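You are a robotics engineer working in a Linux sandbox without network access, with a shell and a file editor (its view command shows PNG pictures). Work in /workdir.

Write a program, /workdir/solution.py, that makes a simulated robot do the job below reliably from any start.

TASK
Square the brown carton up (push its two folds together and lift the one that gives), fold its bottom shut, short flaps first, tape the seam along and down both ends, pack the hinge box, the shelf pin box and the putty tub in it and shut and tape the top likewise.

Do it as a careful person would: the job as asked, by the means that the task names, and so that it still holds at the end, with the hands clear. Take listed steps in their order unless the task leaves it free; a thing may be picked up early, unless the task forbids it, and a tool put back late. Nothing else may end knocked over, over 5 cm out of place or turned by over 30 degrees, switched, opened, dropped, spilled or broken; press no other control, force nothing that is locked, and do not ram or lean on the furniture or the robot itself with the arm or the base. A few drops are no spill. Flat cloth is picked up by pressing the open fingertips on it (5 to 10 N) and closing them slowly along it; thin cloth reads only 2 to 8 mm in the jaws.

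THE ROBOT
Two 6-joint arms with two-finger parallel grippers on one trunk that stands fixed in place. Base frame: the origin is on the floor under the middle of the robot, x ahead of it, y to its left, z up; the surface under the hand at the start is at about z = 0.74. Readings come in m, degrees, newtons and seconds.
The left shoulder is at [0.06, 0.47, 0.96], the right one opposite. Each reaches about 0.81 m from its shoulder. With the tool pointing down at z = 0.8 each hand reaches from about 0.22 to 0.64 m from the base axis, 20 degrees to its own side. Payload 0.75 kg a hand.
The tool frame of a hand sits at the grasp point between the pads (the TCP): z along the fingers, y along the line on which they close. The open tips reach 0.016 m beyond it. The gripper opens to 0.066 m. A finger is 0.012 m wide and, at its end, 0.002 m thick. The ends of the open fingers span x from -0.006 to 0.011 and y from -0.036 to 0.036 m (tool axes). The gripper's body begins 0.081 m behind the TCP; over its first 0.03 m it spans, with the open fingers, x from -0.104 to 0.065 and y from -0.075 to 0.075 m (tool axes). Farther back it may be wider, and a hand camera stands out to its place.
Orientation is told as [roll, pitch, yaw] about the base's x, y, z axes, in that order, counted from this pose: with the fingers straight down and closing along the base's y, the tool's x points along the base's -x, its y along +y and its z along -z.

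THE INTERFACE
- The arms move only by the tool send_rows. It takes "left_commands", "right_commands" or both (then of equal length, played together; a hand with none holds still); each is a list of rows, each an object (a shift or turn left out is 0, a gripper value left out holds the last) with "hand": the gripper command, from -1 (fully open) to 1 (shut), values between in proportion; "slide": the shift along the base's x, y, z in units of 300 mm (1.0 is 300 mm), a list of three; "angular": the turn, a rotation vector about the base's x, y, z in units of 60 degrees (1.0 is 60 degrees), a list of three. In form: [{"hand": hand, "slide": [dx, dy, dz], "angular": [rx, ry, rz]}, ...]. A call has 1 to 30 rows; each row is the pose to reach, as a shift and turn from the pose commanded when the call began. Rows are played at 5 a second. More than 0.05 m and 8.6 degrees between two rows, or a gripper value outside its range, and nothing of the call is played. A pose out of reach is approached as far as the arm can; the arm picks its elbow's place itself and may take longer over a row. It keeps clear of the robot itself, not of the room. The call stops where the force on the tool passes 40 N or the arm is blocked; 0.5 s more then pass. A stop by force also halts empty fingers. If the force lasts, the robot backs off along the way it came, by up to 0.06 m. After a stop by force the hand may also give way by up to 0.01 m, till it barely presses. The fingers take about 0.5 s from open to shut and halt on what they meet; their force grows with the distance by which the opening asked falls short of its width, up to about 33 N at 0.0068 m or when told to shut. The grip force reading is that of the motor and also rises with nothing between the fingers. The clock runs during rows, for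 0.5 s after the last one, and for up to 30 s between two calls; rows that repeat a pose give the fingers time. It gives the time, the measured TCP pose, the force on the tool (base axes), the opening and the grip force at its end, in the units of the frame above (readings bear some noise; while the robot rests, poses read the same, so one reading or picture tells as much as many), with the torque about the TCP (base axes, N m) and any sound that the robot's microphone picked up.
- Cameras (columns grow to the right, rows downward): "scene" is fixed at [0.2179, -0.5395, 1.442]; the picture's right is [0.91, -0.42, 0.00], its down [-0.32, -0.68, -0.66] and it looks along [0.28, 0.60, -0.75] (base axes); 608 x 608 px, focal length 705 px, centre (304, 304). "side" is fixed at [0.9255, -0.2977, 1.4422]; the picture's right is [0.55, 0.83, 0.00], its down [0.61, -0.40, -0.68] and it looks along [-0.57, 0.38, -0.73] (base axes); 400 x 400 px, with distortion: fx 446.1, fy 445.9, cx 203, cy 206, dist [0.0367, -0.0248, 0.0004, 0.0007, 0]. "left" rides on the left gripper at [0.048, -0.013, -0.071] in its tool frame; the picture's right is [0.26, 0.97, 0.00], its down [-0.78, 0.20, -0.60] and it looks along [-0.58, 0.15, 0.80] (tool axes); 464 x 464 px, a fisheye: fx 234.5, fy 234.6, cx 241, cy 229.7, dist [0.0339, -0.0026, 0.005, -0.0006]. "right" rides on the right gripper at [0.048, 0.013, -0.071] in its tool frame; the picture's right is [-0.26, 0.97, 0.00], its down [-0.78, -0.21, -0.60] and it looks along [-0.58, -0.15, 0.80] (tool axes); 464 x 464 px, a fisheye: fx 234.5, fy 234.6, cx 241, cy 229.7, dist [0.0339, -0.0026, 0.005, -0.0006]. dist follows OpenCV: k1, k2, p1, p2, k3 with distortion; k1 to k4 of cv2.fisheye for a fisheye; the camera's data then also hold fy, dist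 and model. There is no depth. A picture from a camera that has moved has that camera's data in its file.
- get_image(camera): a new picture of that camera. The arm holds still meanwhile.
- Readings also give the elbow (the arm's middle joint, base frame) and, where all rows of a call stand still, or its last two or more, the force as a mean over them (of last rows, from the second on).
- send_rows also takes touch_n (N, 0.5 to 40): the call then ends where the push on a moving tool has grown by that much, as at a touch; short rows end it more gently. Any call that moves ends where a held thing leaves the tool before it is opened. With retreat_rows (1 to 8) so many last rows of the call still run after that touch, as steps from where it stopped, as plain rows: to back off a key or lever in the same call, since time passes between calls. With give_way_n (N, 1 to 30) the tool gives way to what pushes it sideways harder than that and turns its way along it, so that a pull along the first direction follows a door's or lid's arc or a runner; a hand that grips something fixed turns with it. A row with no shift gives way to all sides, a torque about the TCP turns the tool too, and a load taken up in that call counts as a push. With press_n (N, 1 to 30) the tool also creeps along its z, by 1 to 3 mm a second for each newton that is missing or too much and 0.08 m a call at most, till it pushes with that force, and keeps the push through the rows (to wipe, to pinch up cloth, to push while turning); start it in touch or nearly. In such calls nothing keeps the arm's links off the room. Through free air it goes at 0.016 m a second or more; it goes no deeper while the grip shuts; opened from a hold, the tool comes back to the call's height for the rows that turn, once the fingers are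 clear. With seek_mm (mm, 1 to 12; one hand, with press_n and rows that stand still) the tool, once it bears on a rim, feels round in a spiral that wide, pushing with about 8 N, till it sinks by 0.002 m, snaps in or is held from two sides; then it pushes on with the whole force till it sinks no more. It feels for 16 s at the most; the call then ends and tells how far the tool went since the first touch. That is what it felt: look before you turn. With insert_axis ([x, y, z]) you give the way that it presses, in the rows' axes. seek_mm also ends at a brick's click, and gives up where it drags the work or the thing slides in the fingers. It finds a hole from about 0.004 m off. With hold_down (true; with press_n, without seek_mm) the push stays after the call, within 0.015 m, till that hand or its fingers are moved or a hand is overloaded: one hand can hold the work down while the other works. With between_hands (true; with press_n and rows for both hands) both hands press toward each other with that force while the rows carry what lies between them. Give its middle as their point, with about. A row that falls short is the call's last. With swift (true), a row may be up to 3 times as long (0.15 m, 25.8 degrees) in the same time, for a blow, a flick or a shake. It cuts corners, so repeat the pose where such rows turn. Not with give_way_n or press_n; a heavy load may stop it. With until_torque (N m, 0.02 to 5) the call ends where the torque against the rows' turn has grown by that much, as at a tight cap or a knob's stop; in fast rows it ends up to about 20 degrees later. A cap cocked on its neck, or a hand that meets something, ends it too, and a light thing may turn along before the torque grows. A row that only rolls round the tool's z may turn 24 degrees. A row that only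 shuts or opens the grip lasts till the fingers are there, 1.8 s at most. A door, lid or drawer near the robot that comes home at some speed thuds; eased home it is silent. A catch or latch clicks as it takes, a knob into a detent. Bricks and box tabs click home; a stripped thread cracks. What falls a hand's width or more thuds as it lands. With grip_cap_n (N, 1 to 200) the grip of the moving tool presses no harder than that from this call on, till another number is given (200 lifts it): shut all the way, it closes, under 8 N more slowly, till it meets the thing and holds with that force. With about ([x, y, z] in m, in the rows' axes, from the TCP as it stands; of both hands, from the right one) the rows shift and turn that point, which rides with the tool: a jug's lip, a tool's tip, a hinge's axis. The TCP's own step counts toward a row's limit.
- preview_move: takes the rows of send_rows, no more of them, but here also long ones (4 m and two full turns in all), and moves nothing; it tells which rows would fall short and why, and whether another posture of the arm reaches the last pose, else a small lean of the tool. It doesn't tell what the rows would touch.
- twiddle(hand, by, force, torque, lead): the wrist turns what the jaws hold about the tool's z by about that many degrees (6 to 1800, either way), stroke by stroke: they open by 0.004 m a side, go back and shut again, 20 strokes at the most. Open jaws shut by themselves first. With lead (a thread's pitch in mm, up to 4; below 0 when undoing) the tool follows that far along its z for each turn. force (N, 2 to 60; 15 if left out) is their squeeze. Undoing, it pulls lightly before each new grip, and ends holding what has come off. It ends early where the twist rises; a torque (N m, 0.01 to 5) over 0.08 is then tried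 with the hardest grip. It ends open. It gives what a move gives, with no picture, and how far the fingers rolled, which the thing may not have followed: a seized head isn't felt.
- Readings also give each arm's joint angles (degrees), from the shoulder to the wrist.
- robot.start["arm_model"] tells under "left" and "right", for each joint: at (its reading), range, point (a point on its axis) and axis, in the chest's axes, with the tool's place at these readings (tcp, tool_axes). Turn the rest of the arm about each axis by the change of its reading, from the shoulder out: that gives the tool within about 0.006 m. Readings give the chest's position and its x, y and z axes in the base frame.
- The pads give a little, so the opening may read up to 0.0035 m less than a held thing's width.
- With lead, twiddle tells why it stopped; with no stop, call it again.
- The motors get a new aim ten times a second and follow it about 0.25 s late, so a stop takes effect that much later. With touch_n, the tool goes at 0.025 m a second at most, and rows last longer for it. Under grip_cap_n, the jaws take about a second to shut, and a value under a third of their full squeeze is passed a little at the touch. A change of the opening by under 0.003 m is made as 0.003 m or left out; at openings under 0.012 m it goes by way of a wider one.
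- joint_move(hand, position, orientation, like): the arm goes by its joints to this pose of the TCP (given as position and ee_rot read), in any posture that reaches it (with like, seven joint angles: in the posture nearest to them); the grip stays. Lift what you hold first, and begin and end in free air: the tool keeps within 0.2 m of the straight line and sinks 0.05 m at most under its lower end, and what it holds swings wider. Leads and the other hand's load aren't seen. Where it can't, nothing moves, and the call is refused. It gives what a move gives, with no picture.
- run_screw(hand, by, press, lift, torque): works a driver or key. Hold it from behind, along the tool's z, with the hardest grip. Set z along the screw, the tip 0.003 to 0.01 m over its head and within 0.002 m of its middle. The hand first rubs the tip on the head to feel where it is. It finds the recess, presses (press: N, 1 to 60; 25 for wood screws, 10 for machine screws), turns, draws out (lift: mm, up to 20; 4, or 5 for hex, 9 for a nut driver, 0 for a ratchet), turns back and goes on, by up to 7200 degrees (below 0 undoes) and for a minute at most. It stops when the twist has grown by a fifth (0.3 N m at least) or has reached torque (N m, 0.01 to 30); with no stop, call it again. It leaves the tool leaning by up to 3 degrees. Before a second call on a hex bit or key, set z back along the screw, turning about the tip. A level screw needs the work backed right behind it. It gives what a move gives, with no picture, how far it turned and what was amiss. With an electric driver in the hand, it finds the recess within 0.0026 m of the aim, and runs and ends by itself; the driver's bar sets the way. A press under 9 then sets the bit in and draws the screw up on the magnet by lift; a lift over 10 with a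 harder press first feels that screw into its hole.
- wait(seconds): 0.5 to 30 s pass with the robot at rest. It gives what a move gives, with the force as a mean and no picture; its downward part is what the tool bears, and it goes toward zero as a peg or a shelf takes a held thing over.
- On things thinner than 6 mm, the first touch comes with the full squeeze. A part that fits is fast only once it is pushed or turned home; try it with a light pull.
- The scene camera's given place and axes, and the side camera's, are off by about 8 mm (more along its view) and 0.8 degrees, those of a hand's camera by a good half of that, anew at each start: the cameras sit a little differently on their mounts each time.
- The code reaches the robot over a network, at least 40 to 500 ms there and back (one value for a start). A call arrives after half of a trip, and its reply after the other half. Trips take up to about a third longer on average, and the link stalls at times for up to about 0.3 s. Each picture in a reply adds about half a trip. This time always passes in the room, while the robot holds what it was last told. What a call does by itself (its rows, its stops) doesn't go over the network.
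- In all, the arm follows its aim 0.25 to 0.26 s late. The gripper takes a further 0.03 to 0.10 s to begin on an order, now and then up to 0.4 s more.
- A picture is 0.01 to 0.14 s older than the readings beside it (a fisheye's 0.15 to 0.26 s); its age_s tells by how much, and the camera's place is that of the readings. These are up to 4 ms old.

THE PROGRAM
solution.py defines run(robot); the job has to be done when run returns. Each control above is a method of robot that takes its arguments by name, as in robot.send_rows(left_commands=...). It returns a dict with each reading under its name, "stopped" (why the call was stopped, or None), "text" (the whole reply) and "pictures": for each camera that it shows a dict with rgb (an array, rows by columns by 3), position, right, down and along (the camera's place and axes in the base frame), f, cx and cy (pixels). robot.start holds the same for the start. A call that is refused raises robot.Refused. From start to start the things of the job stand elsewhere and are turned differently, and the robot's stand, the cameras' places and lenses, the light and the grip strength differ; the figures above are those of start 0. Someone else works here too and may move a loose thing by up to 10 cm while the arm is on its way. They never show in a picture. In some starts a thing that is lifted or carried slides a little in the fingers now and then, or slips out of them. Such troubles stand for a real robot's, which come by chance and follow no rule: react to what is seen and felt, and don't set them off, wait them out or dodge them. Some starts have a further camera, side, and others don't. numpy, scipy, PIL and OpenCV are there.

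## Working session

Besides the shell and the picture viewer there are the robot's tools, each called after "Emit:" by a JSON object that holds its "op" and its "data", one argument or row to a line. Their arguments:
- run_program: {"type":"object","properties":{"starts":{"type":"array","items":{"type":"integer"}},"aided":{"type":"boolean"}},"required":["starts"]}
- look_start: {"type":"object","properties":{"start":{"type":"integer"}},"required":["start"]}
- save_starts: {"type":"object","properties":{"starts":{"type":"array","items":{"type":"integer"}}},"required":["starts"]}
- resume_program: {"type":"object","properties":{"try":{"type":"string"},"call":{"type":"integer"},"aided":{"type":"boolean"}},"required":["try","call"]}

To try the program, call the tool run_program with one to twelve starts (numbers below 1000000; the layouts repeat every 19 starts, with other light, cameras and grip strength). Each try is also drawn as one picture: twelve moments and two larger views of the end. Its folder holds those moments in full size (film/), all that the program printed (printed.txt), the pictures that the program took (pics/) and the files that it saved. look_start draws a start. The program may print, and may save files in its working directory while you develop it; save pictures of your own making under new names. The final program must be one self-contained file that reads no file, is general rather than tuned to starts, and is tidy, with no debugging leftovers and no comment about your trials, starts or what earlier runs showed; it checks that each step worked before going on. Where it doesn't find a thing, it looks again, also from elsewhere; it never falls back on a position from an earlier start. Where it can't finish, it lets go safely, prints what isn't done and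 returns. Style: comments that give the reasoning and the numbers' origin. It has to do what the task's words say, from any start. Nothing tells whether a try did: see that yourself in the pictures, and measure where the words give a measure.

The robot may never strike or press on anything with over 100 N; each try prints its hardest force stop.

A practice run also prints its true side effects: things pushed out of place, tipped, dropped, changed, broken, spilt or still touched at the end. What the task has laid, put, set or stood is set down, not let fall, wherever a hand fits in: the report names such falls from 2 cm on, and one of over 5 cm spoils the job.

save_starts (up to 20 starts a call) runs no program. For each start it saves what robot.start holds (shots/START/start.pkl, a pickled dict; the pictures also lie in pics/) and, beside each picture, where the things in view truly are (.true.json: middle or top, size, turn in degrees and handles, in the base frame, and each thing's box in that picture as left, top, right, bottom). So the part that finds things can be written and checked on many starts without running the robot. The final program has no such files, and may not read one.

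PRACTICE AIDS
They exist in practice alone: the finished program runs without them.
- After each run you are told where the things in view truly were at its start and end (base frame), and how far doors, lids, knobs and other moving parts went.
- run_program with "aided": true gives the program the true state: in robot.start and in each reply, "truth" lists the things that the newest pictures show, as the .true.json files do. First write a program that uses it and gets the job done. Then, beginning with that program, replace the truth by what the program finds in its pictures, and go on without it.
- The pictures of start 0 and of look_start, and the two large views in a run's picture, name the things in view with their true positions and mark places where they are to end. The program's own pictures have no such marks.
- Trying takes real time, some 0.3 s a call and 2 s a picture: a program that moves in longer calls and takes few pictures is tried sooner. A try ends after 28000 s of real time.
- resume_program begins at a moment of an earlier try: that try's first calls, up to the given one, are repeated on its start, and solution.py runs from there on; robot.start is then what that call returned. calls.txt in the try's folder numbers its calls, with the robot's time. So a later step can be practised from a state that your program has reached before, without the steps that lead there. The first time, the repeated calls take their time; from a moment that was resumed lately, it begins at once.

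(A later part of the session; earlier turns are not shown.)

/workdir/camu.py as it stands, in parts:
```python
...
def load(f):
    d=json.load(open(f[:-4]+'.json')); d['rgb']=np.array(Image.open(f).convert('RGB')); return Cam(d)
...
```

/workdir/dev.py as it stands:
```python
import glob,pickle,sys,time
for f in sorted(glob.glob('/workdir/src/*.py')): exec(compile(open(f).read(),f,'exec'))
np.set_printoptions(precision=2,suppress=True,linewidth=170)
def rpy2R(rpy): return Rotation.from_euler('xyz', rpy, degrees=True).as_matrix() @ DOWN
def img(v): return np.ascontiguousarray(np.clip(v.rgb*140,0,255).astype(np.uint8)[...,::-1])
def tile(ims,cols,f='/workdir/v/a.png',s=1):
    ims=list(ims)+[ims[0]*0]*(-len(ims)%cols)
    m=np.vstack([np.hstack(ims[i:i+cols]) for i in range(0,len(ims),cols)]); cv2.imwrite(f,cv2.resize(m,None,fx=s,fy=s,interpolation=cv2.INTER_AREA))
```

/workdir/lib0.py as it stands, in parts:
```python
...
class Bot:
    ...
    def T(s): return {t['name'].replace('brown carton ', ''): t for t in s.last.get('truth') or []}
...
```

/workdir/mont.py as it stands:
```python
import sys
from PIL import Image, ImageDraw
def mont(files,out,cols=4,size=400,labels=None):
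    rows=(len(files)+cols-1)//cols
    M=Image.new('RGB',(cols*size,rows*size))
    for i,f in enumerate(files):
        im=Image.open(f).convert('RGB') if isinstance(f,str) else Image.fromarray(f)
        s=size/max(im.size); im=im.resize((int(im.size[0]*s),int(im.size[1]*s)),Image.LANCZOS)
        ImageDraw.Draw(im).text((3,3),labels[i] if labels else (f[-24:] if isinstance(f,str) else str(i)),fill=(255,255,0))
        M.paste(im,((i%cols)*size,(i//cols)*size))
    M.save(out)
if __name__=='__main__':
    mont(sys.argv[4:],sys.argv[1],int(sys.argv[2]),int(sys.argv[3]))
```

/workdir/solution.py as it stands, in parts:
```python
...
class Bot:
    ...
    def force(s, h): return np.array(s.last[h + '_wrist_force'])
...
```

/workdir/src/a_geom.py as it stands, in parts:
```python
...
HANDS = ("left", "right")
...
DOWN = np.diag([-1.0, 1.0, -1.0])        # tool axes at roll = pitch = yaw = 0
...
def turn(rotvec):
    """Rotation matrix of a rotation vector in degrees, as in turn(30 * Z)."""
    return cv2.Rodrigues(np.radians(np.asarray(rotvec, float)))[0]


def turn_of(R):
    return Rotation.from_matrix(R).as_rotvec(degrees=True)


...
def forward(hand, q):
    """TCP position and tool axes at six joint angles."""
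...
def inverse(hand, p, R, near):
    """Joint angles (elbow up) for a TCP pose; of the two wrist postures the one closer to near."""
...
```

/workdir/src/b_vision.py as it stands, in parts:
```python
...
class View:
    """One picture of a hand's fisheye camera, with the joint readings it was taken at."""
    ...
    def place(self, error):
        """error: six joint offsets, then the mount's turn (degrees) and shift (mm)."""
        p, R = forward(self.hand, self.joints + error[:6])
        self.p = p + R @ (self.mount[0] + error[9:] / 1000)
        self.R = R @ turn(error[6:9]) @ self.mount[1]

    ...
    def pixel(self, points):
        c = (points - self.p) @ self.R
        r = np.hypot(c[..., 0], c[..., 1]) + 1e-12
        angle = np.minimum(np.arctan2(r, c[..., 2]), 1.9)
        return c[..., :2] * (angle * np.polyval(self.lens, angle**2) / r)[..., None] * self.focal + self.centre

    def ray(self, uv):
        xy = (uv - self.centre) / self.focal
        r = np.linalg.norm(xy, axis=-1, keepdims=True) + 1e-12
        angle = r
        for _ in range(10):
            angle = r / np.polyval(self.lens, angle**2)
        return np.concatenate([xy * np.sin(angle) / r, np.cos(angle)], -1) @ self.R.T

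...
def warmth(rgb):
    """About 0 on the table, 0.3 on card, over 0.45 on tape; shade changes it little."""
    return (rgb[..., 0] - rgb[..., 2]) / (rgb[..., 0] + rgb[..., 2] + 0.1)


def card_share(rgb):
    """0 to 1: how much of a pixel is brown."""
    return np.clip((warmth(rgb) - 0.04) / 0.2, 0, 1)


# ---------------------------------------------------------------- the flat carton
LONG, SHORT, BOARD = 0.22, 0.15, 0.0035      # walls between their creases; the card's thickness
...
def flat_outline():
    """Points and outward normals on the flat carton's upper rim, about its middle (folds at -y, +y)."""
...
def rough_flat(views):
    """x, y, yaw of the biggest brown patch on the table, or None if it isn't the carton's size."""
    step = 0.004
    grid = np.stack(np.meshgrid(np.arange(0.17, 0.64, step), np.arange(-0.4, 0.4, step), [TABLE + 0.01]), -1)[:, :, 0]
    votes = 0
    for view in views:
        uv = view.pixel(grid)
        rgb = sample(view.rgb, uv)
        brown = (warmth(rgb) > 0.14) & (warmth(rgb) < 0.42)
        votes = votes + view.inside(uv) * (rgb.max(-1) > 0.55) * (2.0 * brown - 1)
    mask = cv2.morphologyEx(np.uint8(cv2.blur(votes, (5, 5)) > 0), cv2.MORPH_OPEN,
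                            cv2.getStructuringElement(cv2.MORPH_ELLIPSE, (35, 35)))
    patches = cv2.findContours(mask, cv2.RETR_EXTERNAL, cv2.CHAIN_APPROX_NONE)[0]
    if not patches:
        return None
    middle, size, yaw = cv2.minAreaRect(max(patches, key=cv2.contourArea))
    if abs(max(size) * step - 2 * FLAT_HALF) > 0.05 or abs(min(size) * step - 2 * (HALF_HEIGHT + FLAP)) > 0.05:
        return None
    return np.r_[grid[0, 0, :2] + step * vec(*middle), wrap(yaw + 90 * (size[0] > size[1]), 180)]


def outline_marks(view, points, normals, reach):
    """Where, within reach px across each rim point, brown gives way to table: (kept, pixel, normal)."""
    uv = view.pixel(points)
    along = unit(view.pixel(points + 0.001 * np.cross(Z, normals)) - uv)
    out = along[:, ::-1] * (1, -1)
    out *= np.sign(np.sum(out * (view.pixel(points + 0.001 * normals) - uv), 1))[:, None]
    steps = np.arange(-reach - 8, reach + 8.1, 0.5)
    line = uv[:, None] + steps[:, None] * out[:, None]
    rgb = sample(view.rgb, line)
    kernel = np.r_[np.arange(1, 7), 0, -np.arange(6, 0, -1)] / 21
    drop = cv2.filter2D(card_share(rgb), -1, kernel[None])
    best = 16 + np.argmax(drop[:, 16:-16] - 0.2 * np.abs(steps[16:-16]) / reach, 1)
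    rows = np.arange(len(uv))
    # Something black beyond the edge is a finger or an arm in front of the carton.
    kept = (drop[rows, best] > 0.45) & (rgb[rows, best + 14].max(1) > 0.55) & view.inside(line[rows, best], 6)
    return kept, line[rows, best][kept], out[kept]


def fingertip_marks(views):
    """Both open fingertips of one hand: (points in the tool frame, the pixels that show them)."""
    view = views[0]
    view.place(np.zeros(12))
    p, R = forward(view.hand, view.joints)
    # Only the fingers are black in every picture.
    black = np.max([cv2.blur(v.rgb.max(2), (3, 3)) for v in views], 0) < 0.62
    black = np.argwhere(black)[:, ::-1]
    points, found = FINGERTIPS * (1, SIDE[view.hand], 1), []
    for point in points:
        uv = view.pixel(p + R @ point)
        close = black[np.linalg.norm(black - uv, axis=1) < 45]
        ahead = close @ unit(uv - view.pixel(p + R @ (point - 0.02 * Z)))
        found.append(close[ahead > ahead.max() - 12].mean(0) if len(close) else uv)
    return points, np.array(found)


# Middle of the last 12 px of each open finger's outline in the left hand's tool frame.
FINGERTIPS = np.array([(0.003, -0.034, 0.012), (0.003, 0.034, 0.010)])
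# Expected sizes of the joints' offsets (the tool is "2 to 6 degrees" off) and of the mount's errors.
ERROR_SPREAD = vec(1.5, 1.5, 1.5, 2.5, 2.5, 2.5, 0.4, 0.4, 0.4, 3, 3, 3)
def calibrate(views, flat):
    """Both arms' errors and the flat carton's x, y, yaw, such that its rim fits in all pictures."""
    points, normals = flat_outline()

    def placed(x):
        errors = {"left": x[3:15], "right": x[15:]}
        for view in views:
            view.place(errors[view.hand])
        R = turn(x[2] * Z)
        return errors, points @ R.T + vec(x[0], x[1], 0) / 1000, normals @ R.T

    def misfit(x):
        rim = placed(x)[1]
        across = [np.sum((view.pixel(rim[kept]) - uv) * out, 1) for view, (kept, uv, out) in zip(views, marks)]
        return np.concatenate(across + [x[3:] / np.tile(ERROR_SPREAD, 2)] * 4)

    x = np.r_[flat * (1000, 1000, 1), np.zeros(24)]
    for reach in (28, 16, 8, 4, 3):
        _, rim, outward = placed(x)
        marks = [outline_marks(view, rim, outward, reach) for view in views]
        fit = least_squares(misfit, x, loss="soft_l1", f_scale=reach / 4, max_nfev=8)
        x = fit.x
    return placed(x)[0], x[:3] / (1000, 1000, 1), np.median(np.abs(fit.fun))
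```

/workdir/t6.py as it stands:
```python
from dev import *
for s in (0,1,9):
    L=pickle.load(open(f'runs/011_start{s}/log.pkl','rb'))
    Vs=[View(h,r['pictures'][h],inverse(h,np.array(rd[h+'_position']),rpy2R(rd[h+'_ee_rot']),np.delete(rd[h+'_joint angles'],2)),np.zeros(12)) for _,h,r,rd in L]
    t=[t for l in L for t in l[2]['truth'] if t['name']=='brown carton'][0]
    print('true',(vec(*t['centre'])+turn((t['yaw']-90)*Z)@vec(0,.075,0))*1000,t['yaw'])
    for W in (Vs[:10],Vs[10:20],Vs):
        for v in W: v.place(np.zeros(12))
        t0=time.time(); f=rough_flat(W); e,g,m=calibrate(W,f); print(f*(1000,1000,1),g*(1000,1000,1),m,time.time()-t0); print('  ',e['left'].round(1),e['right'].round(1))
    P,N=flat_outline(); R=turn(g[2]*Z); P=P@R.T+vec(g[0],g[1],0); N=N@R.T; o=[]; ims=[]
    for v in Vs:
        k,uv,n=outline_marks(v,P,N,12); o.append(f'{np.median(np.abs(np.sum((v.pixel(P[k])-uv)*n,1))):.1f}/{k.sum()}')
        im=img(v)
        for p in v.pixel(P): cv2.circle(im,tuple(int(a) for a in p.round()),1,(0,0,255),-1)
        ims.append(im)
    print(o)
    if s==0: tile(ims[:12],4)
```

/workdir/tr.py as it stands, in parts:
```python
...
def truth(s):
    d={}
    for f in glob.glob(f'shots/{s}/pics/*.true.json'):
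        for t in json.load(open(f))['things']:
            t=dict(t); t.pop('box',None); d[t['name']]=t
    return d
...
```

View /workdir/v/a.png

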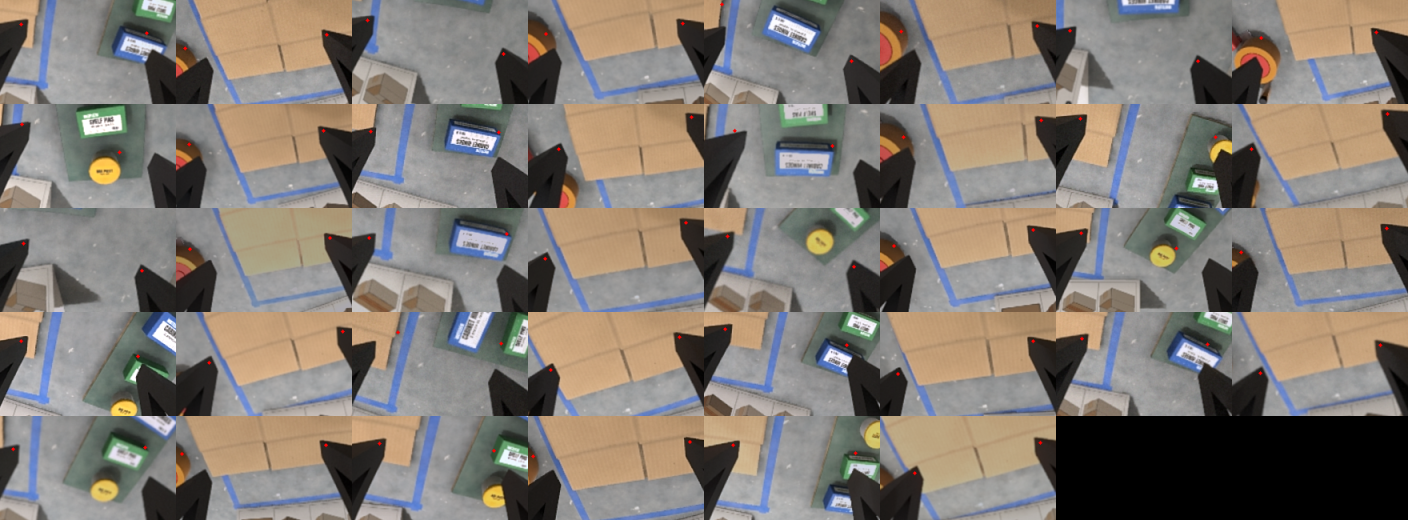

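```bash
cd /workdir && python3 mont.py v/a.png 7 270 shots/{0,1,2,3,4,5,6,7,8,9,10,11,12,13,14,15,16,17,18}/pics/000_right.png shots/{9,18}/pics/000_left.png; cat > t7.py <<'E'
from dev import *
for s in (0,9):
    L=pickle.load(open(f'runs/011_start{s}/log.pkl','rb'))
    for hh in HANDS:
      o=[]
      for _,h,r,rd in L[:16]:
        if h!=hh: continue
        v=View(h,r['pictures'][h],inverse(h,np.array(rd[h+'_position']),rpy2R(rd[h+'_ee_rot']),np.delete(rd[h+'_joint angles'],2)),np.zeros(12))
        o.append(tuple(int(a) for a in r['pictures'][h]['rgb'].sum((0,1))/v.rgb.astype(float).sum((0,1))))
      print(o)
E
python3 t7.py
```

```text
[(169, 164, 149), (172, 166, 150), (180, 173, 158), (169, 164, 151), (182, 176, 160), (180, 174, 158), (174, 169, 154), (167, 161, 147)]
[(178, 176, 164), (161, 160, 149), (146, 144, 134), (173, 172, 161), (166, 165, 154), (161, 160, 149), (153, 151, 141), (145, 143, 134)]
[(165, 167, 153), (189, 192, 177), (204, 207, 190), (190, 192, 177), (163, 166, 152), (172, 174, 159), (186, 190, 176), (161, 163, 150)]
[(184, 177, 158), (162, 156, 139), (183, 176, 158), (183, 175, 156), (194, 186, 166), (169, 162, 145), (168, 162, 147), (171, 165, 146)]
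```

View /workdir/v/a.png

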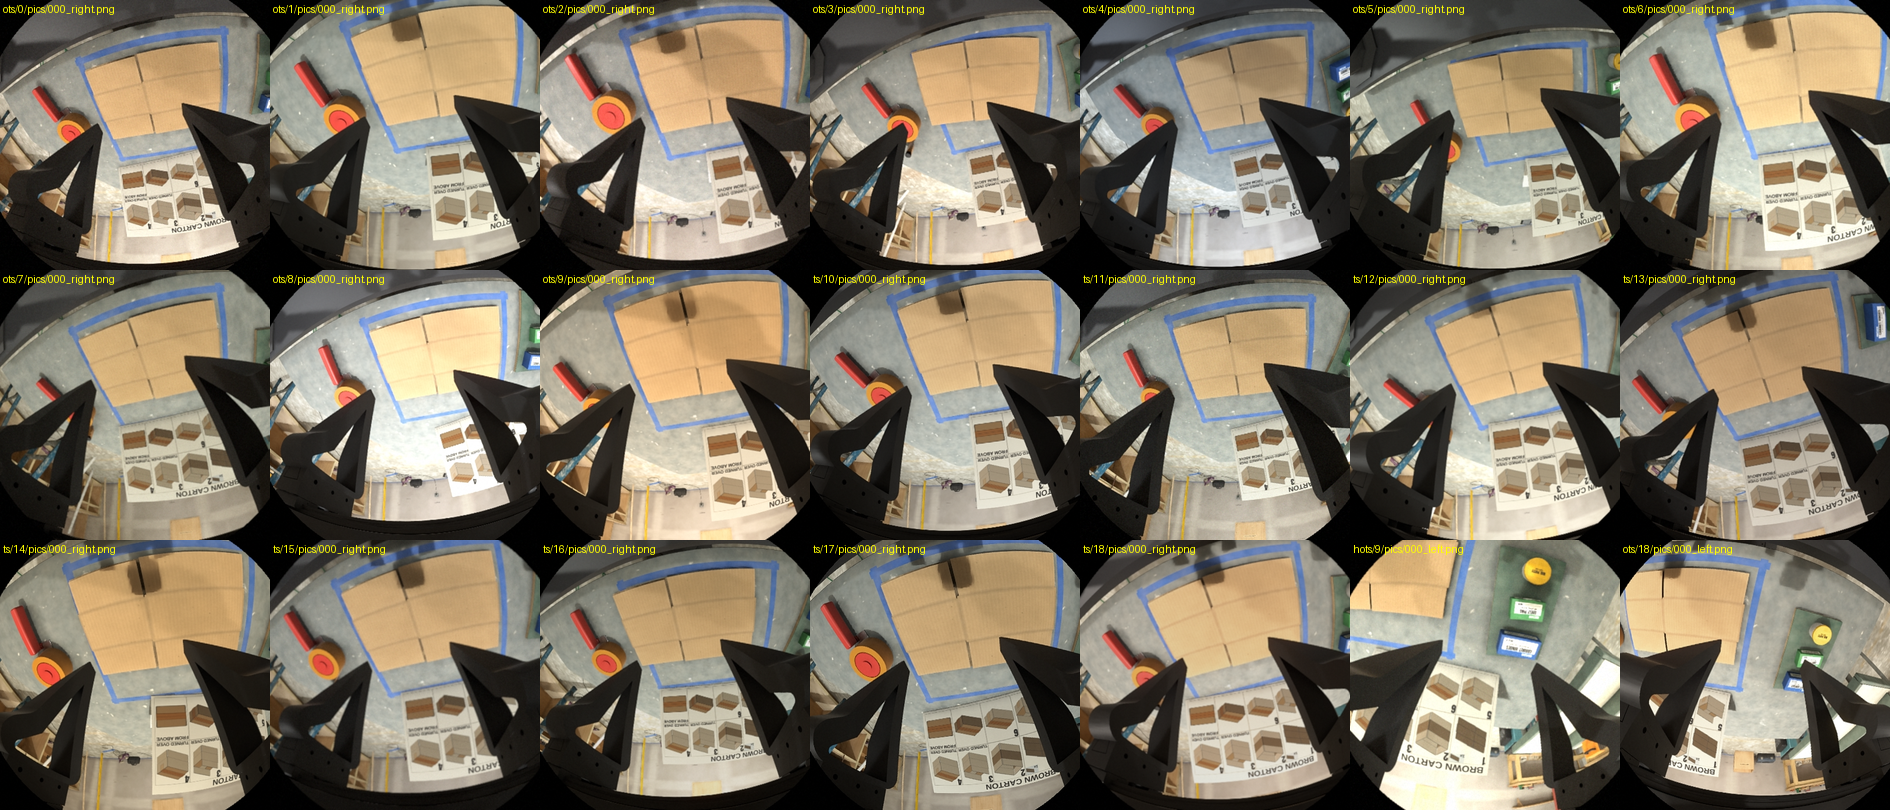

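```bash
cd /workdir && python3 - <<'E'
s=open('/workdir/src/b_vision.py').read()
s=s.replace('''def card_share(rgb):
    """0 to 1: how much of a pixel is brown."""
    return np.clip((warmth(rgb) - 0.04) / 0.2, 0, 1)


''','')
s=s.replace("cv2.filter2D(card_share(rgb), -1, kernel[None])","cv2.filter2D(np.clip(warmth(rgb) / 0.3, 0, 1), -1, kernel[None])").replace("drop[rows, best] > 0.45","drop[rows, best] > 0.3").replace("warmth(rgb) > 0.14","warmth(rgb) > 0.11")
s=s.replace("0) < 0.62","0) < 0.55")
open('/workdir/src/b_vision.py','w').write(s)
E
cat > t7.py <<'E'
from dev import *
def tips(Vs,t):
    c=(vec(*t['centre'])+turn((t['yaw']-90)*Z)@vec(0,.075,0))*(1,1,0)
    e,g,m=calibrate(Vs,rough_flat(Vs)); P,N=flat_outline(); R=turn(g[2]*Z)
    print('carton err',(g[:2]-c[:2])*1000,g[2]-t['yaw']+90); out=[]
    for h in HANDS:
        W=[v for v in Vs if v.hand==h]; M=[outline_marks(v,P@R.T+vec(g[0],g[1],0),N@R.T,3) for v in W]
        def res(x):
            for v in W: v.place(x[:12])
            Q=P@turn((t['yaw']-90+x[12])*Z).T+c
            return np.concatenate([np.sum((v.pixel(Q[k])-uv)*n,1) for v,(k,uv,n) in zip(W,M)]+[x/np.r_[ERROR_SPREAD,.3]]*4)
        x=least_squares(res,np.r_[e[h],0],loss='soft_l1',f_scale=.7).x[:12]
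        F,uv=fingertip_marks(W); v=W[0]; v.place(x); p,Rt=forward(h,v.joints+x[:6]); d=v.ray(uv)@Rt; o=Rt.T@(v.p-p)
        Q=o+d*((vec(0.012,0.010)-o[2])/d[:,2])[:,None]; out.append((Q*(1,SIDE[h],1)).ravel()*1000); print(h,x.round(1),out[-1].round(1))
    return out
if __name__=='__main__':
  A=[]
  for s in (0,1,9):
    L=pickle.load(open(f'runs/011_start{s}/log.pkl','rb'))
    Vs=[View(h,r['pictures'][h],inverse(h,np.array(rd[h+'_position']),rpy2R(rd[h+'_ee_rot']),np.delete(rd[h+'_joint angles'],2)),np.zeros(12)) for _,h,r,rd in L]
    A+=tips(Vs,[t for l in L for t in l[2]['truth'] if t['name']=='brown carton'][0])
  print(np.mean(A,0),np.std(A,0))
E
python3 t7.py
```

```text
carton err [-4.91  3.7 ] 0.29012162902002103
left [-0.   1.1 -1.3 -0.4  1.9 -1.6 -0.5 -0.1  0.1 -2.4 -1.7  0.9] [  5.7 -37.8  12.    5.7  31.8  10. ]
right [ 0.2  0.8 -1.  -0.9  0.9 -0.4  0.2  0.1 -0.   4.2  0.5 -3.2] [  5.  -34.7  12.    4.7  34.2  10. ]
carton err [-3.4   1.31] 0.03406526849580871
left [ 0.1  0.6 -0.9 -0.2  1.5  0.5  0.1  0.1 -0.  -4.1  2.9  3.7] [  5.5 -35.1  12.    5.2  32.4  10. ]
right [ 1.2  0.   0.2 -3.  -0.9  1.3 -0.1 -0.2  0.  -2.7  0.2  1.5] [  5.1 -35.9  12.    5.6  31.7  10. ]
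carton err [ 1.74 -2.51] -0.9085815827090755
left [ 1.8  0.3  0.1 -2.6 -2.4  1.5  0.2 -0.1 -0.  -0.   1.7  5.7] [  4.9 -35.4  12.    4.8  33.8  10. ]
right [-0.3  0.4 -0.3  0.5  0.2 -1.2 -0.   0.1 -0.  -7.8 -0.2  6.2] [  6.3 -35.7  12.    5.8  32.5  10. ]
[  5.43 -35.78  12.     5.28  32.73  10.  ] [0.49 0.99 0.   0.44 0.92 0.  ]
```

```bash
cd /workdir && python3 - <<'E'
s=open('/workdir/src/b_vision.py').read()
s=s.replace("[(0.003, -0.034, 0.012), (0.003, 0.034, 0.010)]","[(0.0054, -0.0358, 0.012), (0.0053, 0.0327, 0.010)]")
s=s.replace('''        return np.concatenate(across + [x[3:]''','''        for view, tips, uv in fingers:
            p, R = forward(view.hand, view.joints + errors[view.hand][:6])
            across += [(view.pixel(p + tips @ R.T) - uv).ravel() / 4] * 24     # trusted to about 1 px
        return np.concatenate(across + [x[3:]''').replace("        rim = placed(x)[1]\n","        errors, rim, _ = placed(x)\n")
s=s.replace('''    points, normals = flat_outline()

    def placed''','''    points, normals = flat_outline()
    by_hand = [[view for view in views if view.hand == hand] for hand in HANDS]
    fingers = [(own[0], *fingertip_marks(own)) for own in by_hand]

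    def placed''')
open('/workdir/src/b_vision.py','w').write(s)
s=open('/workdir/src/a_geom.py').read()
if 'def jacobian' not in s:
  s+='''def jacobian(hand, q):
    """Shift (m) and turn (radians) of the TCP per degree of each joint, 6 x 6."""
    p, R = forward(hand, q)
    columns = []
    for step in 0.01 * np.eye(6):
        p1, R1 = forward(hand, q + step)
        W = R1 @ R.T
        columns.append(np.r_[p1 - p, W[2, 1], W[0, 2], W[1, 0]] / 0.01)
    return np.stack(columns, 1)


'''
open('/workdir/src/a_geom.py','w').write(s)
E
python3 t6.py | grep -v "^\['"; cat > t8.py <<'E'
from dev import *
for f in sorted(glob.glob('runs/011*/D.pkl')):
  D=pickle.load(open(f,'rb'))
  for h in HANDS:
    Q=np.array([inverse(h,*d[h][1],np.delete(d[h][2],2)) for d in D])
    T=np.array([-np.degrees(jacobian(h,q)).T@np.r_[d[h][3],d[h][4]] for q,d in zip(Q,D)])
    R0=D[0][h][1][1]
    def E(x): return np.array([inverse(h,d[h][0][0]+x[:3]/1000,d[h][0][1]@R0.T@DOWN,q) for d,q in zip(D,Q)])-Q
    r=least_squares(lambda x:(E(x)-x[3:9]-T*x[9:15]).ravel(),np.zeros(15)); x=r.x
    S=np.sign(np.diff(Q,axis=0))*(np.abs(np.diff(Q,axis=0))>.3)
    print(h,x[:3],'bias',x[3:9],'deg/Nm',x[9:],'sd',r.fun.reshape(-1,6).std(0),'fric',(T[1:]*S).sum(0)/np.abs(S).sum(0))
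E
python3 t8.py
```

```text
true [380. -20. 742.] 90.0
[390. -14.   0.] [373.8  -18.08  -0.03] 0.054207267646750504 0.9116857051849365
   [ 0.3  0.2 -0.3 -0.5  1.8 -1.5 -0.1  0.   0.1 -3.4  0.4  1.7] [ 0.6  0.3 -0.2 -0.6  0.8 -0.4  0.4  0.2  0.   4.3  1.9 -2.6]
[392. -18.   0.] [374.64 -17.57   0.26] 0.050610552987721664 0.933966875076294
   [ 0.1  0.1  0.1 -0.1  1.5 -1.7 -0.3 -0.   0.1 -3.4 -0.5  1.2] [ 0.7  0.4 -0.6 -1.   1.  -0.2  0.1  0.  -0.   4.4  1.5 -2.2]
[390. -18.   0.] [375.02 -15.98   0.23] 0.055726188860913975 2.4119932651519775
   [ 0.   0.1 -0.1 -0.4  1.7 -1.6 -0.2 -0.1  0.1 -2.6 -0.   1.1] [ 0.8  0.7 -0.9 -0.8  0.9 -0.3  0.4  0.1  0.   4.4  1.7 -2.7]
true [380.  30. 742.] 90.0
[380.  32.   0.] [376.11  32.36   0.22] 0.06900946121928797 0.9197397232055664
   [ 0.2  0.1 -0.1 -0.2  1.3  0.6  0.  -0.1 -0.1 -3.5  2.4  2.7] [ 1.6  0.2  0.3 -2.9 -1.2  1.3 -0.1 -0.3 -0.1 -2.2 -0.1  0.3]
[382.  38.   0.] [374.72  32.44   0.25] 0.05518397049743169 0.8530418872833252
   [ 0.3 -0.   0.  -0.2  1.4  0.6  0.4  0.  -0.1 -4.   4.   2.7] [ 1.7  0.1  0.1 -3.  -0.8  1.6 -0.2 -0.1 -0.  -2.6 -0.4  0.4]
[384.  34.   0.] [376.36  31.02   0.07] 0.05913084579838453 2.2906079292297363
   [ 0.3  0.2 -0.4 -0.2  1.4  0.5  0.1  0.1 -0.1 -3.9  2.7  3.2] [ 1.5  0.   0.3 -3.  -0.9  1.4 -0.2 -0.2 -0.1 -2.3 -0.1  0.9]
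true [380.  30. 742.] 90.0
[376.  32.   0.] [378.98  27.14  -1.09] 0.06573665404801687 0.8787739276885986
   [ 2.1  0.3  0.  -2.5 -2.4  1.2  0.1 -0.2 -0.1  0.1  0.6  6.5] [-0.4  0.   0.2  0.5  0.1 -0.9  0.   0.1  0.1 -8.2  0.1  5.3]
[376.  28.   0.] [384.11  26.65  -0.71] 0.04737841711711886 0.8646297454833984
   [ 1.7  0.7 -0.4 -2.5 -2.5  1.6 -0.1  0.  -0.  -1.1 -1.5  6.2] [-0.9  0.7 -0.6  0.4  0.6 -1.5  0.   0.   0.  -8.3 -0.2  4.7]
[376.  30.   0.] [381.71  27.56  -0.86] 0.045490345658358064 2.3813631534576416
   [ 1.9  0.5 -0.3 -2.6 -2.4  1.5  0.2 -0.1 -0.1 -0.2  1.   6.8] [-0.6  0.3 -0.1  0.5  0.2 -1.3 -0.   0.2  0.1 -8.2 -0.1  5.7]
left [ 2.3  -2.76  4.49] bias [ 0.15 -0.02 -0.9   0.1  -0.05  0.33] deg/Nm [-0.08  0.43  0.3  -0.11 -0.15 -0.54] sd [0.17 0.52 0.22 0.34 0.27 0.36] fric [ 0.06  0.08  1.47 -0.01 -0.45 -0.02]
right [ 2.32 -2.29  9.76] bias [-0.34 -0.48 -1.03 -0.29  0.74  0.13] deg/Nm [-0.03  0.42  0.27  0.22 -0.15  0.36] sd [0.22 0.55 0.31 0.37 0.37 0.39] fric [-0.01  0.22  1.32  0.01 -0.43 -0.01]
left [-0.85 -0.61  7.09] bias [ 0.09 -0.71 -0.39  0.17  0.27  0.14] deg/Nm [ 0.19  0.52  0.26 -0.16 -0.07 -0.88] sd [0.21 0.51 0.23 0.35 0.32 0.4 ] fric [ 0.09  0.18  1.29  0.   -0.38 -0.01]
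right [-1.19 -1.61  8.36] bias [-0.02 -0.66 -0.   -0.12  0.01  0.3 ] deg/Nm [ 0.03  0.43  0.31 -0.02 -0.16 -1.91] sd [0.17 0.51 0.25 0.37 0.36 0.42] fric [ 0.05  0.08  1.29 -0.   -0.28 -0.02]
left [1.36 0.12 8.84] bias [-0.12 -0.77 -0.69  0.14  0.38  0.01] deg/Nm [-0.03  0.17  0.33 -0.58 -0.2  -3.1 ] sd [0.15 0.59 0.24 0.32 0.32 0.33] fric [ 0.01 -0.03  1.67 -0.04 -0.5  -0.02]
right [0.62 0.3  8.36] bias [-0.02 -0.29 -0.32 -0.05 -0.15  0.09] deg/Nm [ 0.02  0.28  0.33  0.36 -0.28 -2.28] sd [0.18 0.52 0.21 0.38 0.29 0.42] fric [ 0.06  0.14  1.26  0.02 -0.39 -0.01]
```

```bash
cd /workdir && cat > src/c_motion.py <<'E'
# ---------------------------------------------------------------- moving
# Degrees by which each joint's command has to differ from its goal: the sag under the arm's
# own weight, and the lead that it takes to overcome the joint's friction.
SAG = vec(0, -0.9, -0.4, 0, 0, 0)
FRICTION = vec(0.13, 0.6, 0.45, 0.22, 0.24, 0.18)
OPEN, SHUT = -1.0, 1.0


class Unfinished(Exception):
    """A step could not be done."""


class Arm:
    """Poses are (fingertip position, tool axes) as they truly are, with the joints' offsets put right."""

    def __init__(self, hand):
        self.hand = hand
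        self.error = np.zeros(12)
        self.sag = SAG.copy()
        self.lead = np.zeros(6)           # -1 to 1: the way that each joint last moved

    def read(self, reply):
        R = Rotation.from_euler("xyz", reply[self.hand + "_ee_rot"], degrees=True).as_matrix() @ DOWN
        self.reading = vec(*reply[self.hand + "_position"]), R
        self.joints = inverse(self.hand, *self.reading, np.delete(reply[self.hand + "_joint angles"], 2))
        self.force = vec(*reply[self.hand + "_wrist_force"])
        self.width = reply[self.hand + "_width"]

    @property
    def pose(self):
        p, R = forward(self.hand, self.joints + self.error[:6])
        return p + TIP * R[:, 2], R

    def hold_here(self):
        """After a stop the robot counts its rows from the measured pose."""
        self.sent, self.aim, self.goal = self.reading, self.pose, self.joints

    def joints_for(self, pose):
        return inverse(self.hand, pose[0] - TIP * pose[1][:, 2], pose[1], self.goal) - self.error[:6]

    def command_for(self, pose):
        goal = self.joints_for(pose)
        self.lead = np.clip(self.lead + (goal - self.goal) / 0.15, -1, 1)
        self.aim, self.goal = pose, goal
        return forward(self.hand, goal + self.sag + self.lead * FRICTION)

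    def rows_for(self, poses, grip):
        p0, R0 = self.sent
        rows = []
        for pose in poses:
            p, R = self.sent = self.command_for(pose)
            rows.append({"slide": ((p - p0) / 0.3).tolist(), "angular": (turn_of(R @ R0.T) / 60).tolist()})
            if grip is not None:
                rows[-1]["hand"] = float(grip)
        return rows

    def learn_sag(self):
        miss = self.goal - self.joints
        lead = np.where(np.abs(miss) > 0.15, np.sign(miss), self.lead)
        self.sag, self.lead = np.clip(self.sag + 0.8 * miss, SAG - 2, SAG + 2), lead


def between(a, b, count):
    share = np.arange(1, count + 1) / count
    turns = Slerp([0, 1], Rotation.from_matrix([a[1], b[1]]))(share).as_matrix()
    return [(a[0] + s * (b[0] - a[0]), R) for s, R in zip(share, turns)]


class Body:
    def __init__(self, robot):
        self.robot = robot
        self.arms = {hand: Arm(hand) for hand in HANDS}
        self.left, self.right = self.arms.values()
        self.read(robot.start)
        for arm in self.arms.values():
            arm.hold_here()

    def read(self, reply):
        for arm in self.arms.values():
            arm.read(reply)
        return reply

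    def jump(self, hand, pose):
        """Go by the joints. Unlike rows this names an absolute pose, so the command is known afterwards."""
        arm = self.arms[hand]
        p, R = arm.sent = arm.command_for(pose)
        rpy = Rotation.from_matrix(R @ DOWN).as_euler("xyz", degrees=True)
        like = np.insert(arm.goal, 2, 0).tolist()
        if self.read(self.robot.joint_move(hand=hand, position=p.tolist(), orientation=rpy.tolist(), like=like))["stopped"]:
            arm.hold_here()

    def move(self, speed=0.15, grip=None, left=None, right=None, **options):
        """Take one hand or both in step through a pose or a list of poses. False if that was stopped."""
        ways = {hand: [self.arms[hand].aim] + (way if isinstance(way, list) else [way])
                for hand, way in zip(HANDS, (left, right)) if way is not None}
        poses = {hand: [] for hand in ways}
        for leg in zip(*(zip(way, way[1:]) for way in ways.values())):
            # Five rows a second; 5 degrees a row leaves room for the lead under the limit of 8.6.
            count = max(max(np.linalg.norm(b[0] - a[0]) * 5 / speed, np.linalg.norm(turn_of(b[1] @ a[1].T)) / 5)
                        for a, b in leg)
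            for hand, (a, b) in zip(ways, leg):
                poses[hand] += between(a, b, max(1, math.ceil(count - 1e-6)))
        for first in range(0, max(map(len, poses.values())), 30):
            rows = {hand + "_commands": self.arms[hand].rows_for(poses[hand][first:first + 30], grip) for hand in ways}
            if self.read(self.robot.send_rows(**rows, **options))["stopped"]:
                for hand in ways:
                    self.arms[hand].hold_here()
                return False
        return True

    def settle(self, *hands, within=0.0015):
        """In free air: take out what the soft joints still miss their aim by."""
        for _ in range(4):
            off = [arm for arm in map(self.arms.get, hands) if np.linalg.norm(arm.pose[0] - arm.aim[0]) > within]
            if not off:
                return
            for arm in off:
                arm.learn_sag()
            self.move(**{arm.hand: arm.aim for arm in off})

    def grip(self, hand, value, **options):
        self.move(grip=value, **{hand: self.arms[hand].aim}, **options)

    def look(self, hand):
        arm = self.arms[hand]
        return View(hand, self.robot.get_image(camera=hand)["pictures"][hand], arm.joints, arm.error)


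E
cat > src/d_task.py <<'E'
# ---------------------------------------------------------------- first look
def leaning(hand, lean, spin, pitch=0):
    """Fingers down, spun about the upright, then leant to point toward the other arm and pitched to
    point back at the robot. At a spin of 90 the camera is on the inner side, at -90 on the outer."""
    s = SIDE[hand]
    return turn(pitch * Y) @ turn(-s * lean * X) @ turn(s * spin * Z) @ DOWN


# Fingertip x, y (own side), z, then lean, spin and pitch: postures as unlike as those of the job,
# all with the marked-out work place in the part of the picture that the fingers leave free.
SURVEY = [(0.36, 0.15, 0.97, 10, 0, 0), (0.36, 0.13, 0.95, 30, 60, 0), (0.38, 0.16, 0.95, 15, -80, 0),
          (0.42, 0.20, 0.91, 55, -40, 15), (0.33, 0.20, 0.91, 60, 10, -25)]


def survey(body):
    """Find the flat carton and, from its known size, both arms' errors."""
    views = []
    for x, y, z, *turns in SURVEY:
        poses = {hand: (vec(x, SIDE[hand] * y, z), leaning(hand, *turns)) for hand in HANDS}
        if views:
            body.move(**poses)
        else:
            for hand in sorted(HANDS, key=lambda h: SIDE[h] * body.arms[h].pose[0][1]):
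                body.jump(hand, poses[hand])
        body.settle(*HANDS, within=0.003)
        body.read(body.robot.wait(seconds=0.5))
        views += [body.look(hand) for hand in HANDS]
    errors, flat, misfit = calibrate(views, rough_flat(views))
    for hand, arm in body.arms.items():
        arm.error = errors[hand]
        arm.aim = arm.pose
    return flat, views


E
mkdir -p dbg && cat > dbg/spy.py <<'E'
# ---- development only
import pickle, time
np.set_printoptions(precision=3, suppress=True, linewidth=170)
class Spy:
    def __init__(s, robot):
        s.r = robot; s.start = robot.start; s.Refused = robot.Refused; s.n = 0; s.truth = {}; s.seen = set(); s.pics = []; s.calls = []; s.body = None; s.tag = ''
        s.note(robot.start)
    def note(s, rep):
        T = {t['name'].replace('brown carton ', ''): t for t in rep.get('truth') or []}
        if T: s.truth.update(T); s.seen = set(T)
    def __getattr__(s, name):
        def f(**kw):
            rep = getattr(s.r, name)(**kw); s.n += 1; s.note(rep)
            if rep.get('stopped') and 'touch_n' not in kw: print(f'[{s.n}] STOP', rep['stopped'])
            for k in rep:
                if k not in s.start and k not in ('taken', 'stops so far') and not k.startswith('stopped') and 'mean force' not in k: print(f'[{s.n}] KEY', k, ':', rep[k])
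            if name == 'get_image':
                c = kw['camera']; a = s.body.arms.get(c)
                s.pics.append(dict(n=s.n, tag=s.tag, cam=c, data=rep['pictures'][c], joints=a and a.joints, error=a and a.error, truth=dict(s.truth), seen=s.seen, width=a and a.width, poses={h: a.pose for h, a in s.body.arms.items()}))
            elif 'left_position' in rep:
                s.last = rep
                s.calls.append(dict(n=s.n, rep={k: v for k, v in rep.items() if k not in ('pictures', 'text')}, arms={h: dict(a.__dict__) for h, a in s.body.arms.items()}))
            return rep
        return f
def mm(v): return '(' + ' '.join(f'{a * 1000:.0f}' for a in v) + ')'
def i3(v): return mm(np.array(v) / 1000)
def state(gun=False):
    T = {k: S.truth[k] for k in S.seen}; out = []
    for n, t in sorted(T.items(), key=lambda a: a[0].split()[::-1]):
        if 'flap' in n and abs(t['now']) > 1.5: out.append(''.join(w[0] for w in n.split()[:2]).upper() + f"={t['now']:.0f}")
    w = [t['now'] if n != 'back wall' else 180 - t['now'] for n, t in T.items() if 'wall' in n]
    if w: out.append(f'W={w[0]:.0f}')
    for n, t in sorted(T.items()):
        if 'now' not in t and n not in ('hinge box', 'shelf pin box', 'putty tub', 'returns board', 'carton leaflet', 'inside') and (gun or n != 'red tape gun') and 'goal' not in n:
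            out.append(f"{n[-6:]}{mm(t.get('centre', ()))} y{t.get('yaw')} t{t.get('tilt')}")
    return ' '.join(out)
def st(tag='', hs=HANDS, gun=False):
    print(f'[{S.n}]', tag, ' '.join(h[0].upper() + mm(a.pose[0]) + 'e' + mm(a.pose[0] - a.aim[0]) + 'F' + i3(a.force) for h, a in S.body.arms.items() if h in hs), state(gun))
def pic(c='side'): return S.get_image(camera=c)
def mark(name, **more):
    pickle.dump(dict(n=S.n, arms={h: dict(a.__dict__) for h, a in S.body.arms.items()}, truth=S.truth, **more), open(f'mark_{name}.pkl', 'wb')); print(f'[{S.n}] MARK', name)
def run(robot):
    global S, M
    S = Spy(robot); b = S.body = Body(S); M = None
    if RESUME:
        M = pickle.loads(RESUME); S.n = M['n']; S.truth = {**M['truth'], **S.truth}
        for h in HANDS: b.arms[h].__dict__.update(M['arms'][h])
        b.read(robot.start)
    try: main(b)
    finally:
        pickle.dump(S.pics, open('pics.pkl', 'wb')); pickle.dump(S.calls, open('calls.pkl', 'wb')); print(' ' * 3000)
E
cat > mk.sh <<'E'
#!/bin/bash
# ./mk.sh ex/eN.py [mark.pkl]
cd /workdir; (cat src/*.py dbg/spy.py; python3 -c "
import sys
print('RESUME =', repr(open(sys.argv[1],'rb').read()) if len(sys.argv)>1 else None)" $2; cat $1) > solution.py; python3 -m py_compile solution.py
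[ -n "$2" ] && python3 -c "import pickle,sys;print('call',pickle.load(open('$2','rb'))['n'])"; true
E
cat > ex/f1.py <<'E'
def touch(b,h):
    a=b.arms[h]; z=[]
    for i in range(8):
        b.move(speed=.02,**{h:(a.aim[0]-0.003*Z,a.aim[1])}); z.append((a.pose[0][2]*1000,(a.pose[0]-a.aim[0])[2]*1000,a.force[2]))
        if (a.pose[0]-a.aim[0])[2]>0.004: break
    print('touch',h,np.round(z,1).tolist()); return a.pose[0][2]
def main(b):
    flat,views=survey(b); print(flat,b.left.error,b.right.error,b.left.sag,b.right.sag); st()
    c=vec(flat[0],flat[1],0); Rz=turn(flat[2]*Z)
    def P(h,y,z,t=17): return (c+Rz@vec(0,y,z),Rz@leaning(h,t,90))
    b.move(grip=SHUT,left=P('left',.225,.80),right=P('right',-.205,.81,0))
    b.move(left=P('left',.225,.752),right=P('right',-.205,.752,0),speed=.06); st(); b.settle(*HANDS); st()
    zr=touch(b,'right'); zl=touch(b,'left'); st()
    b.move(left=P('left',.225,zl+.005),right=P('right',-.205,zr+.002,0)); st()
    b.move(right=P('right',-.17,zr+.002,0),speed=.04); st()
    b.move(right=P('right',-.178,zr+.008)); st(); zr=touch(b,'right'); st(); pic()
    b.settle('left'); mark('a',flat=flat,zr=zr,zl=zl)
    for i in range(1,13):
        b.move(left=P('left',.21-.005*i,zl+.005+max(0,i-6)*.002),right=P('right',-.178+max(0,i-3)*.004,zr-.003),speed=.04); st(i)
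        if np.linalg.norm(b.left.pose[0]-b.right.pose[0])<0.36: break
    pic()
E
./mk.sh ex/f1.py
```

```text
(no output)
```

Emit:
{"op": "run_program", "data": {
  "starts": [0],
  "aided": true
}}

```text
start 0: the program ran to its end; ended at 79 s after 62 calls; force stops 2, the hardest at 40 N; side effects: return carton left is still touched; picture: runs/012_start0/film.png
truly, at the start (base frame, m): brown carton middle [0.38, -0.095, 0.742], turned 90.0 degrees; hinge box middle [0.45, 0.378, 0.77], turned -94.0 degrees; brown carton inside top [0.425, -0.095, 0.818], turned 90.0 degrees; shelf pin box middle [0.36, 0.38, 0.767], turned -86.0 degrees; putty tub middle [0.275, 0.381, 0.772], turned -91.0 degrees; brown carton front top flap middle [0.291, -0.095, 0.742], turned to 0.0 degrees (shut 90.0, open 0.0); brown carton back top flap middle [0.291, 0.055, 0.751], turned to 0.0 degrees (shut 90.0, open 0.0); brown carton left top flap middle [0.295, -0.13, 0.748], turned to 0.0 degrees (shut 90.0, open 0.0); brown carton back wall middle [0.38, 0.055, 0.751], turned to 178.0 degrees (shut 90.0, open 0.0); brown carton left wall middle [0.38, -0.13, 0.748], turned to 2.0 degrees (shut 90.0, open 0.0); returns board middle [0.365, 0.379, 0.746], turned -91.0 degrees; brown carton right top flap middle [0.295, 0.09, 0.744], turned to -0.0 degrees (shut 90.0, open 0.0); brown carton left bottom flap middle [0.465, -0.13, 0.748], turned to 0.0 degrees (shut 90.0, open 0.0); brown carton front bottom flap middle [0.469, -0.095, 0.742], turned to 0.0 degrees (shut 90.0, open 0.0); brown carton back bottom flap middle [0.469, 0.055, 0.751], turned to 0.0 degrees (shut 90.0, open 0.0); red tape gun middle [0.384, -0.331, 0.769], turned 11.0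 degrees
truly, at the end (base frame, m): brown carton middle [0.408, -0.042, 0.743], turned 81.0 degrees; hinge box middle [0.45, 0.378, 0.77], turned -94.0 degrees; brown carton inside top [0.452, -0.049, 0.819], turned 81.0 degrees; shelf pin box middle [0.36, 0.38, 0.767], turned -86.0 degrees; putty tub middle [0.275, 0.381, 0.772], turned -91.0 degrees; brown carton back top flap middle [0.344, 0.12, 0.751], turned to 0.0 degrees (shut 90.0, open 0.0); brown carton right top flap middle [0.354, 0.154, 0.744], turned to -0.0 degrees (shut 90.0, open 0.0); brown carton back wall middle [0.432, 0.106, 0.751], turned to 178.0 degrees (shut 90.0, open 0.0); brown carton right wall middle [0.438, 0.141, 0.744], turned to 2.0 degrees (shut 90.0, open 0.0); brown carton left wall middle [0.402, -0.077, 0.749], turned to 2.0 degrees (shut 90.0, open 0.0); brown carton left top flap middle [0.318, -0.063, 0.749], turned to 0.0 degrees (shut 90.0, open 0.0); brown carton left bottom flap middle [0.486, -0.091, 0.749], turned to 0.0 degrees (shut 90.0, open 0.0); brown carton back bottom flap middle [0.52, 0.091, 0.751], turned to 0.0 degrees (shut 90.0, open 0.0); brown carton front top flap middle [0.32, -0.028, 0.743], turned to 0.0 degrees (shut 90.0, open 0.0); brown carton front bottom flap middle [0.495, -0.057, 0.743], turned to 0.0 degrees (shut 90.0, open 0.0); red tape gun middle [0.384, -0.331, 0.769], turned 11.0 degrees
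truly, parts that move: brown carton front top flap turns from 90 (shut) to 0 (open) degrees: 0 at the start, 0 to 0 on the way, 0 at the end; brown carton back top flap turns from 90 (shut) to 0 (open) degrees: 0 at the start, 0 to 0 on the way, 0 at the end; brown carton left top flap turns from 90 (shut) to 0 (open) degrees: 0 at the start, 0 to 0 on the way, 0 at the end; brown carton back wall turns from 90 (shut) to 0 (open) degrees: 178 at the start, 176.4 to 178 on the way, 178 at the end; brown carton left wall turns from 90 (shut) to 0 (open) degrees: 2 at the start, 2 to 3.6 on the way, 2 at the end; brown carton right top flap turns from 90 (shut) to 0 (open) degrees: -0 at the start, -0 to -0 on the way, -0 at the end; brown carton left bottom flap turns from 90 (shut) to 0 (open) degrees: 0 at the start, 0 to 0 on the way, 0 at the end; brown carton front bottom flap turns from 90 (shut) to 0 (open) degrees: 0 at the start, 0 to 0 on the way, 0 at the end
```

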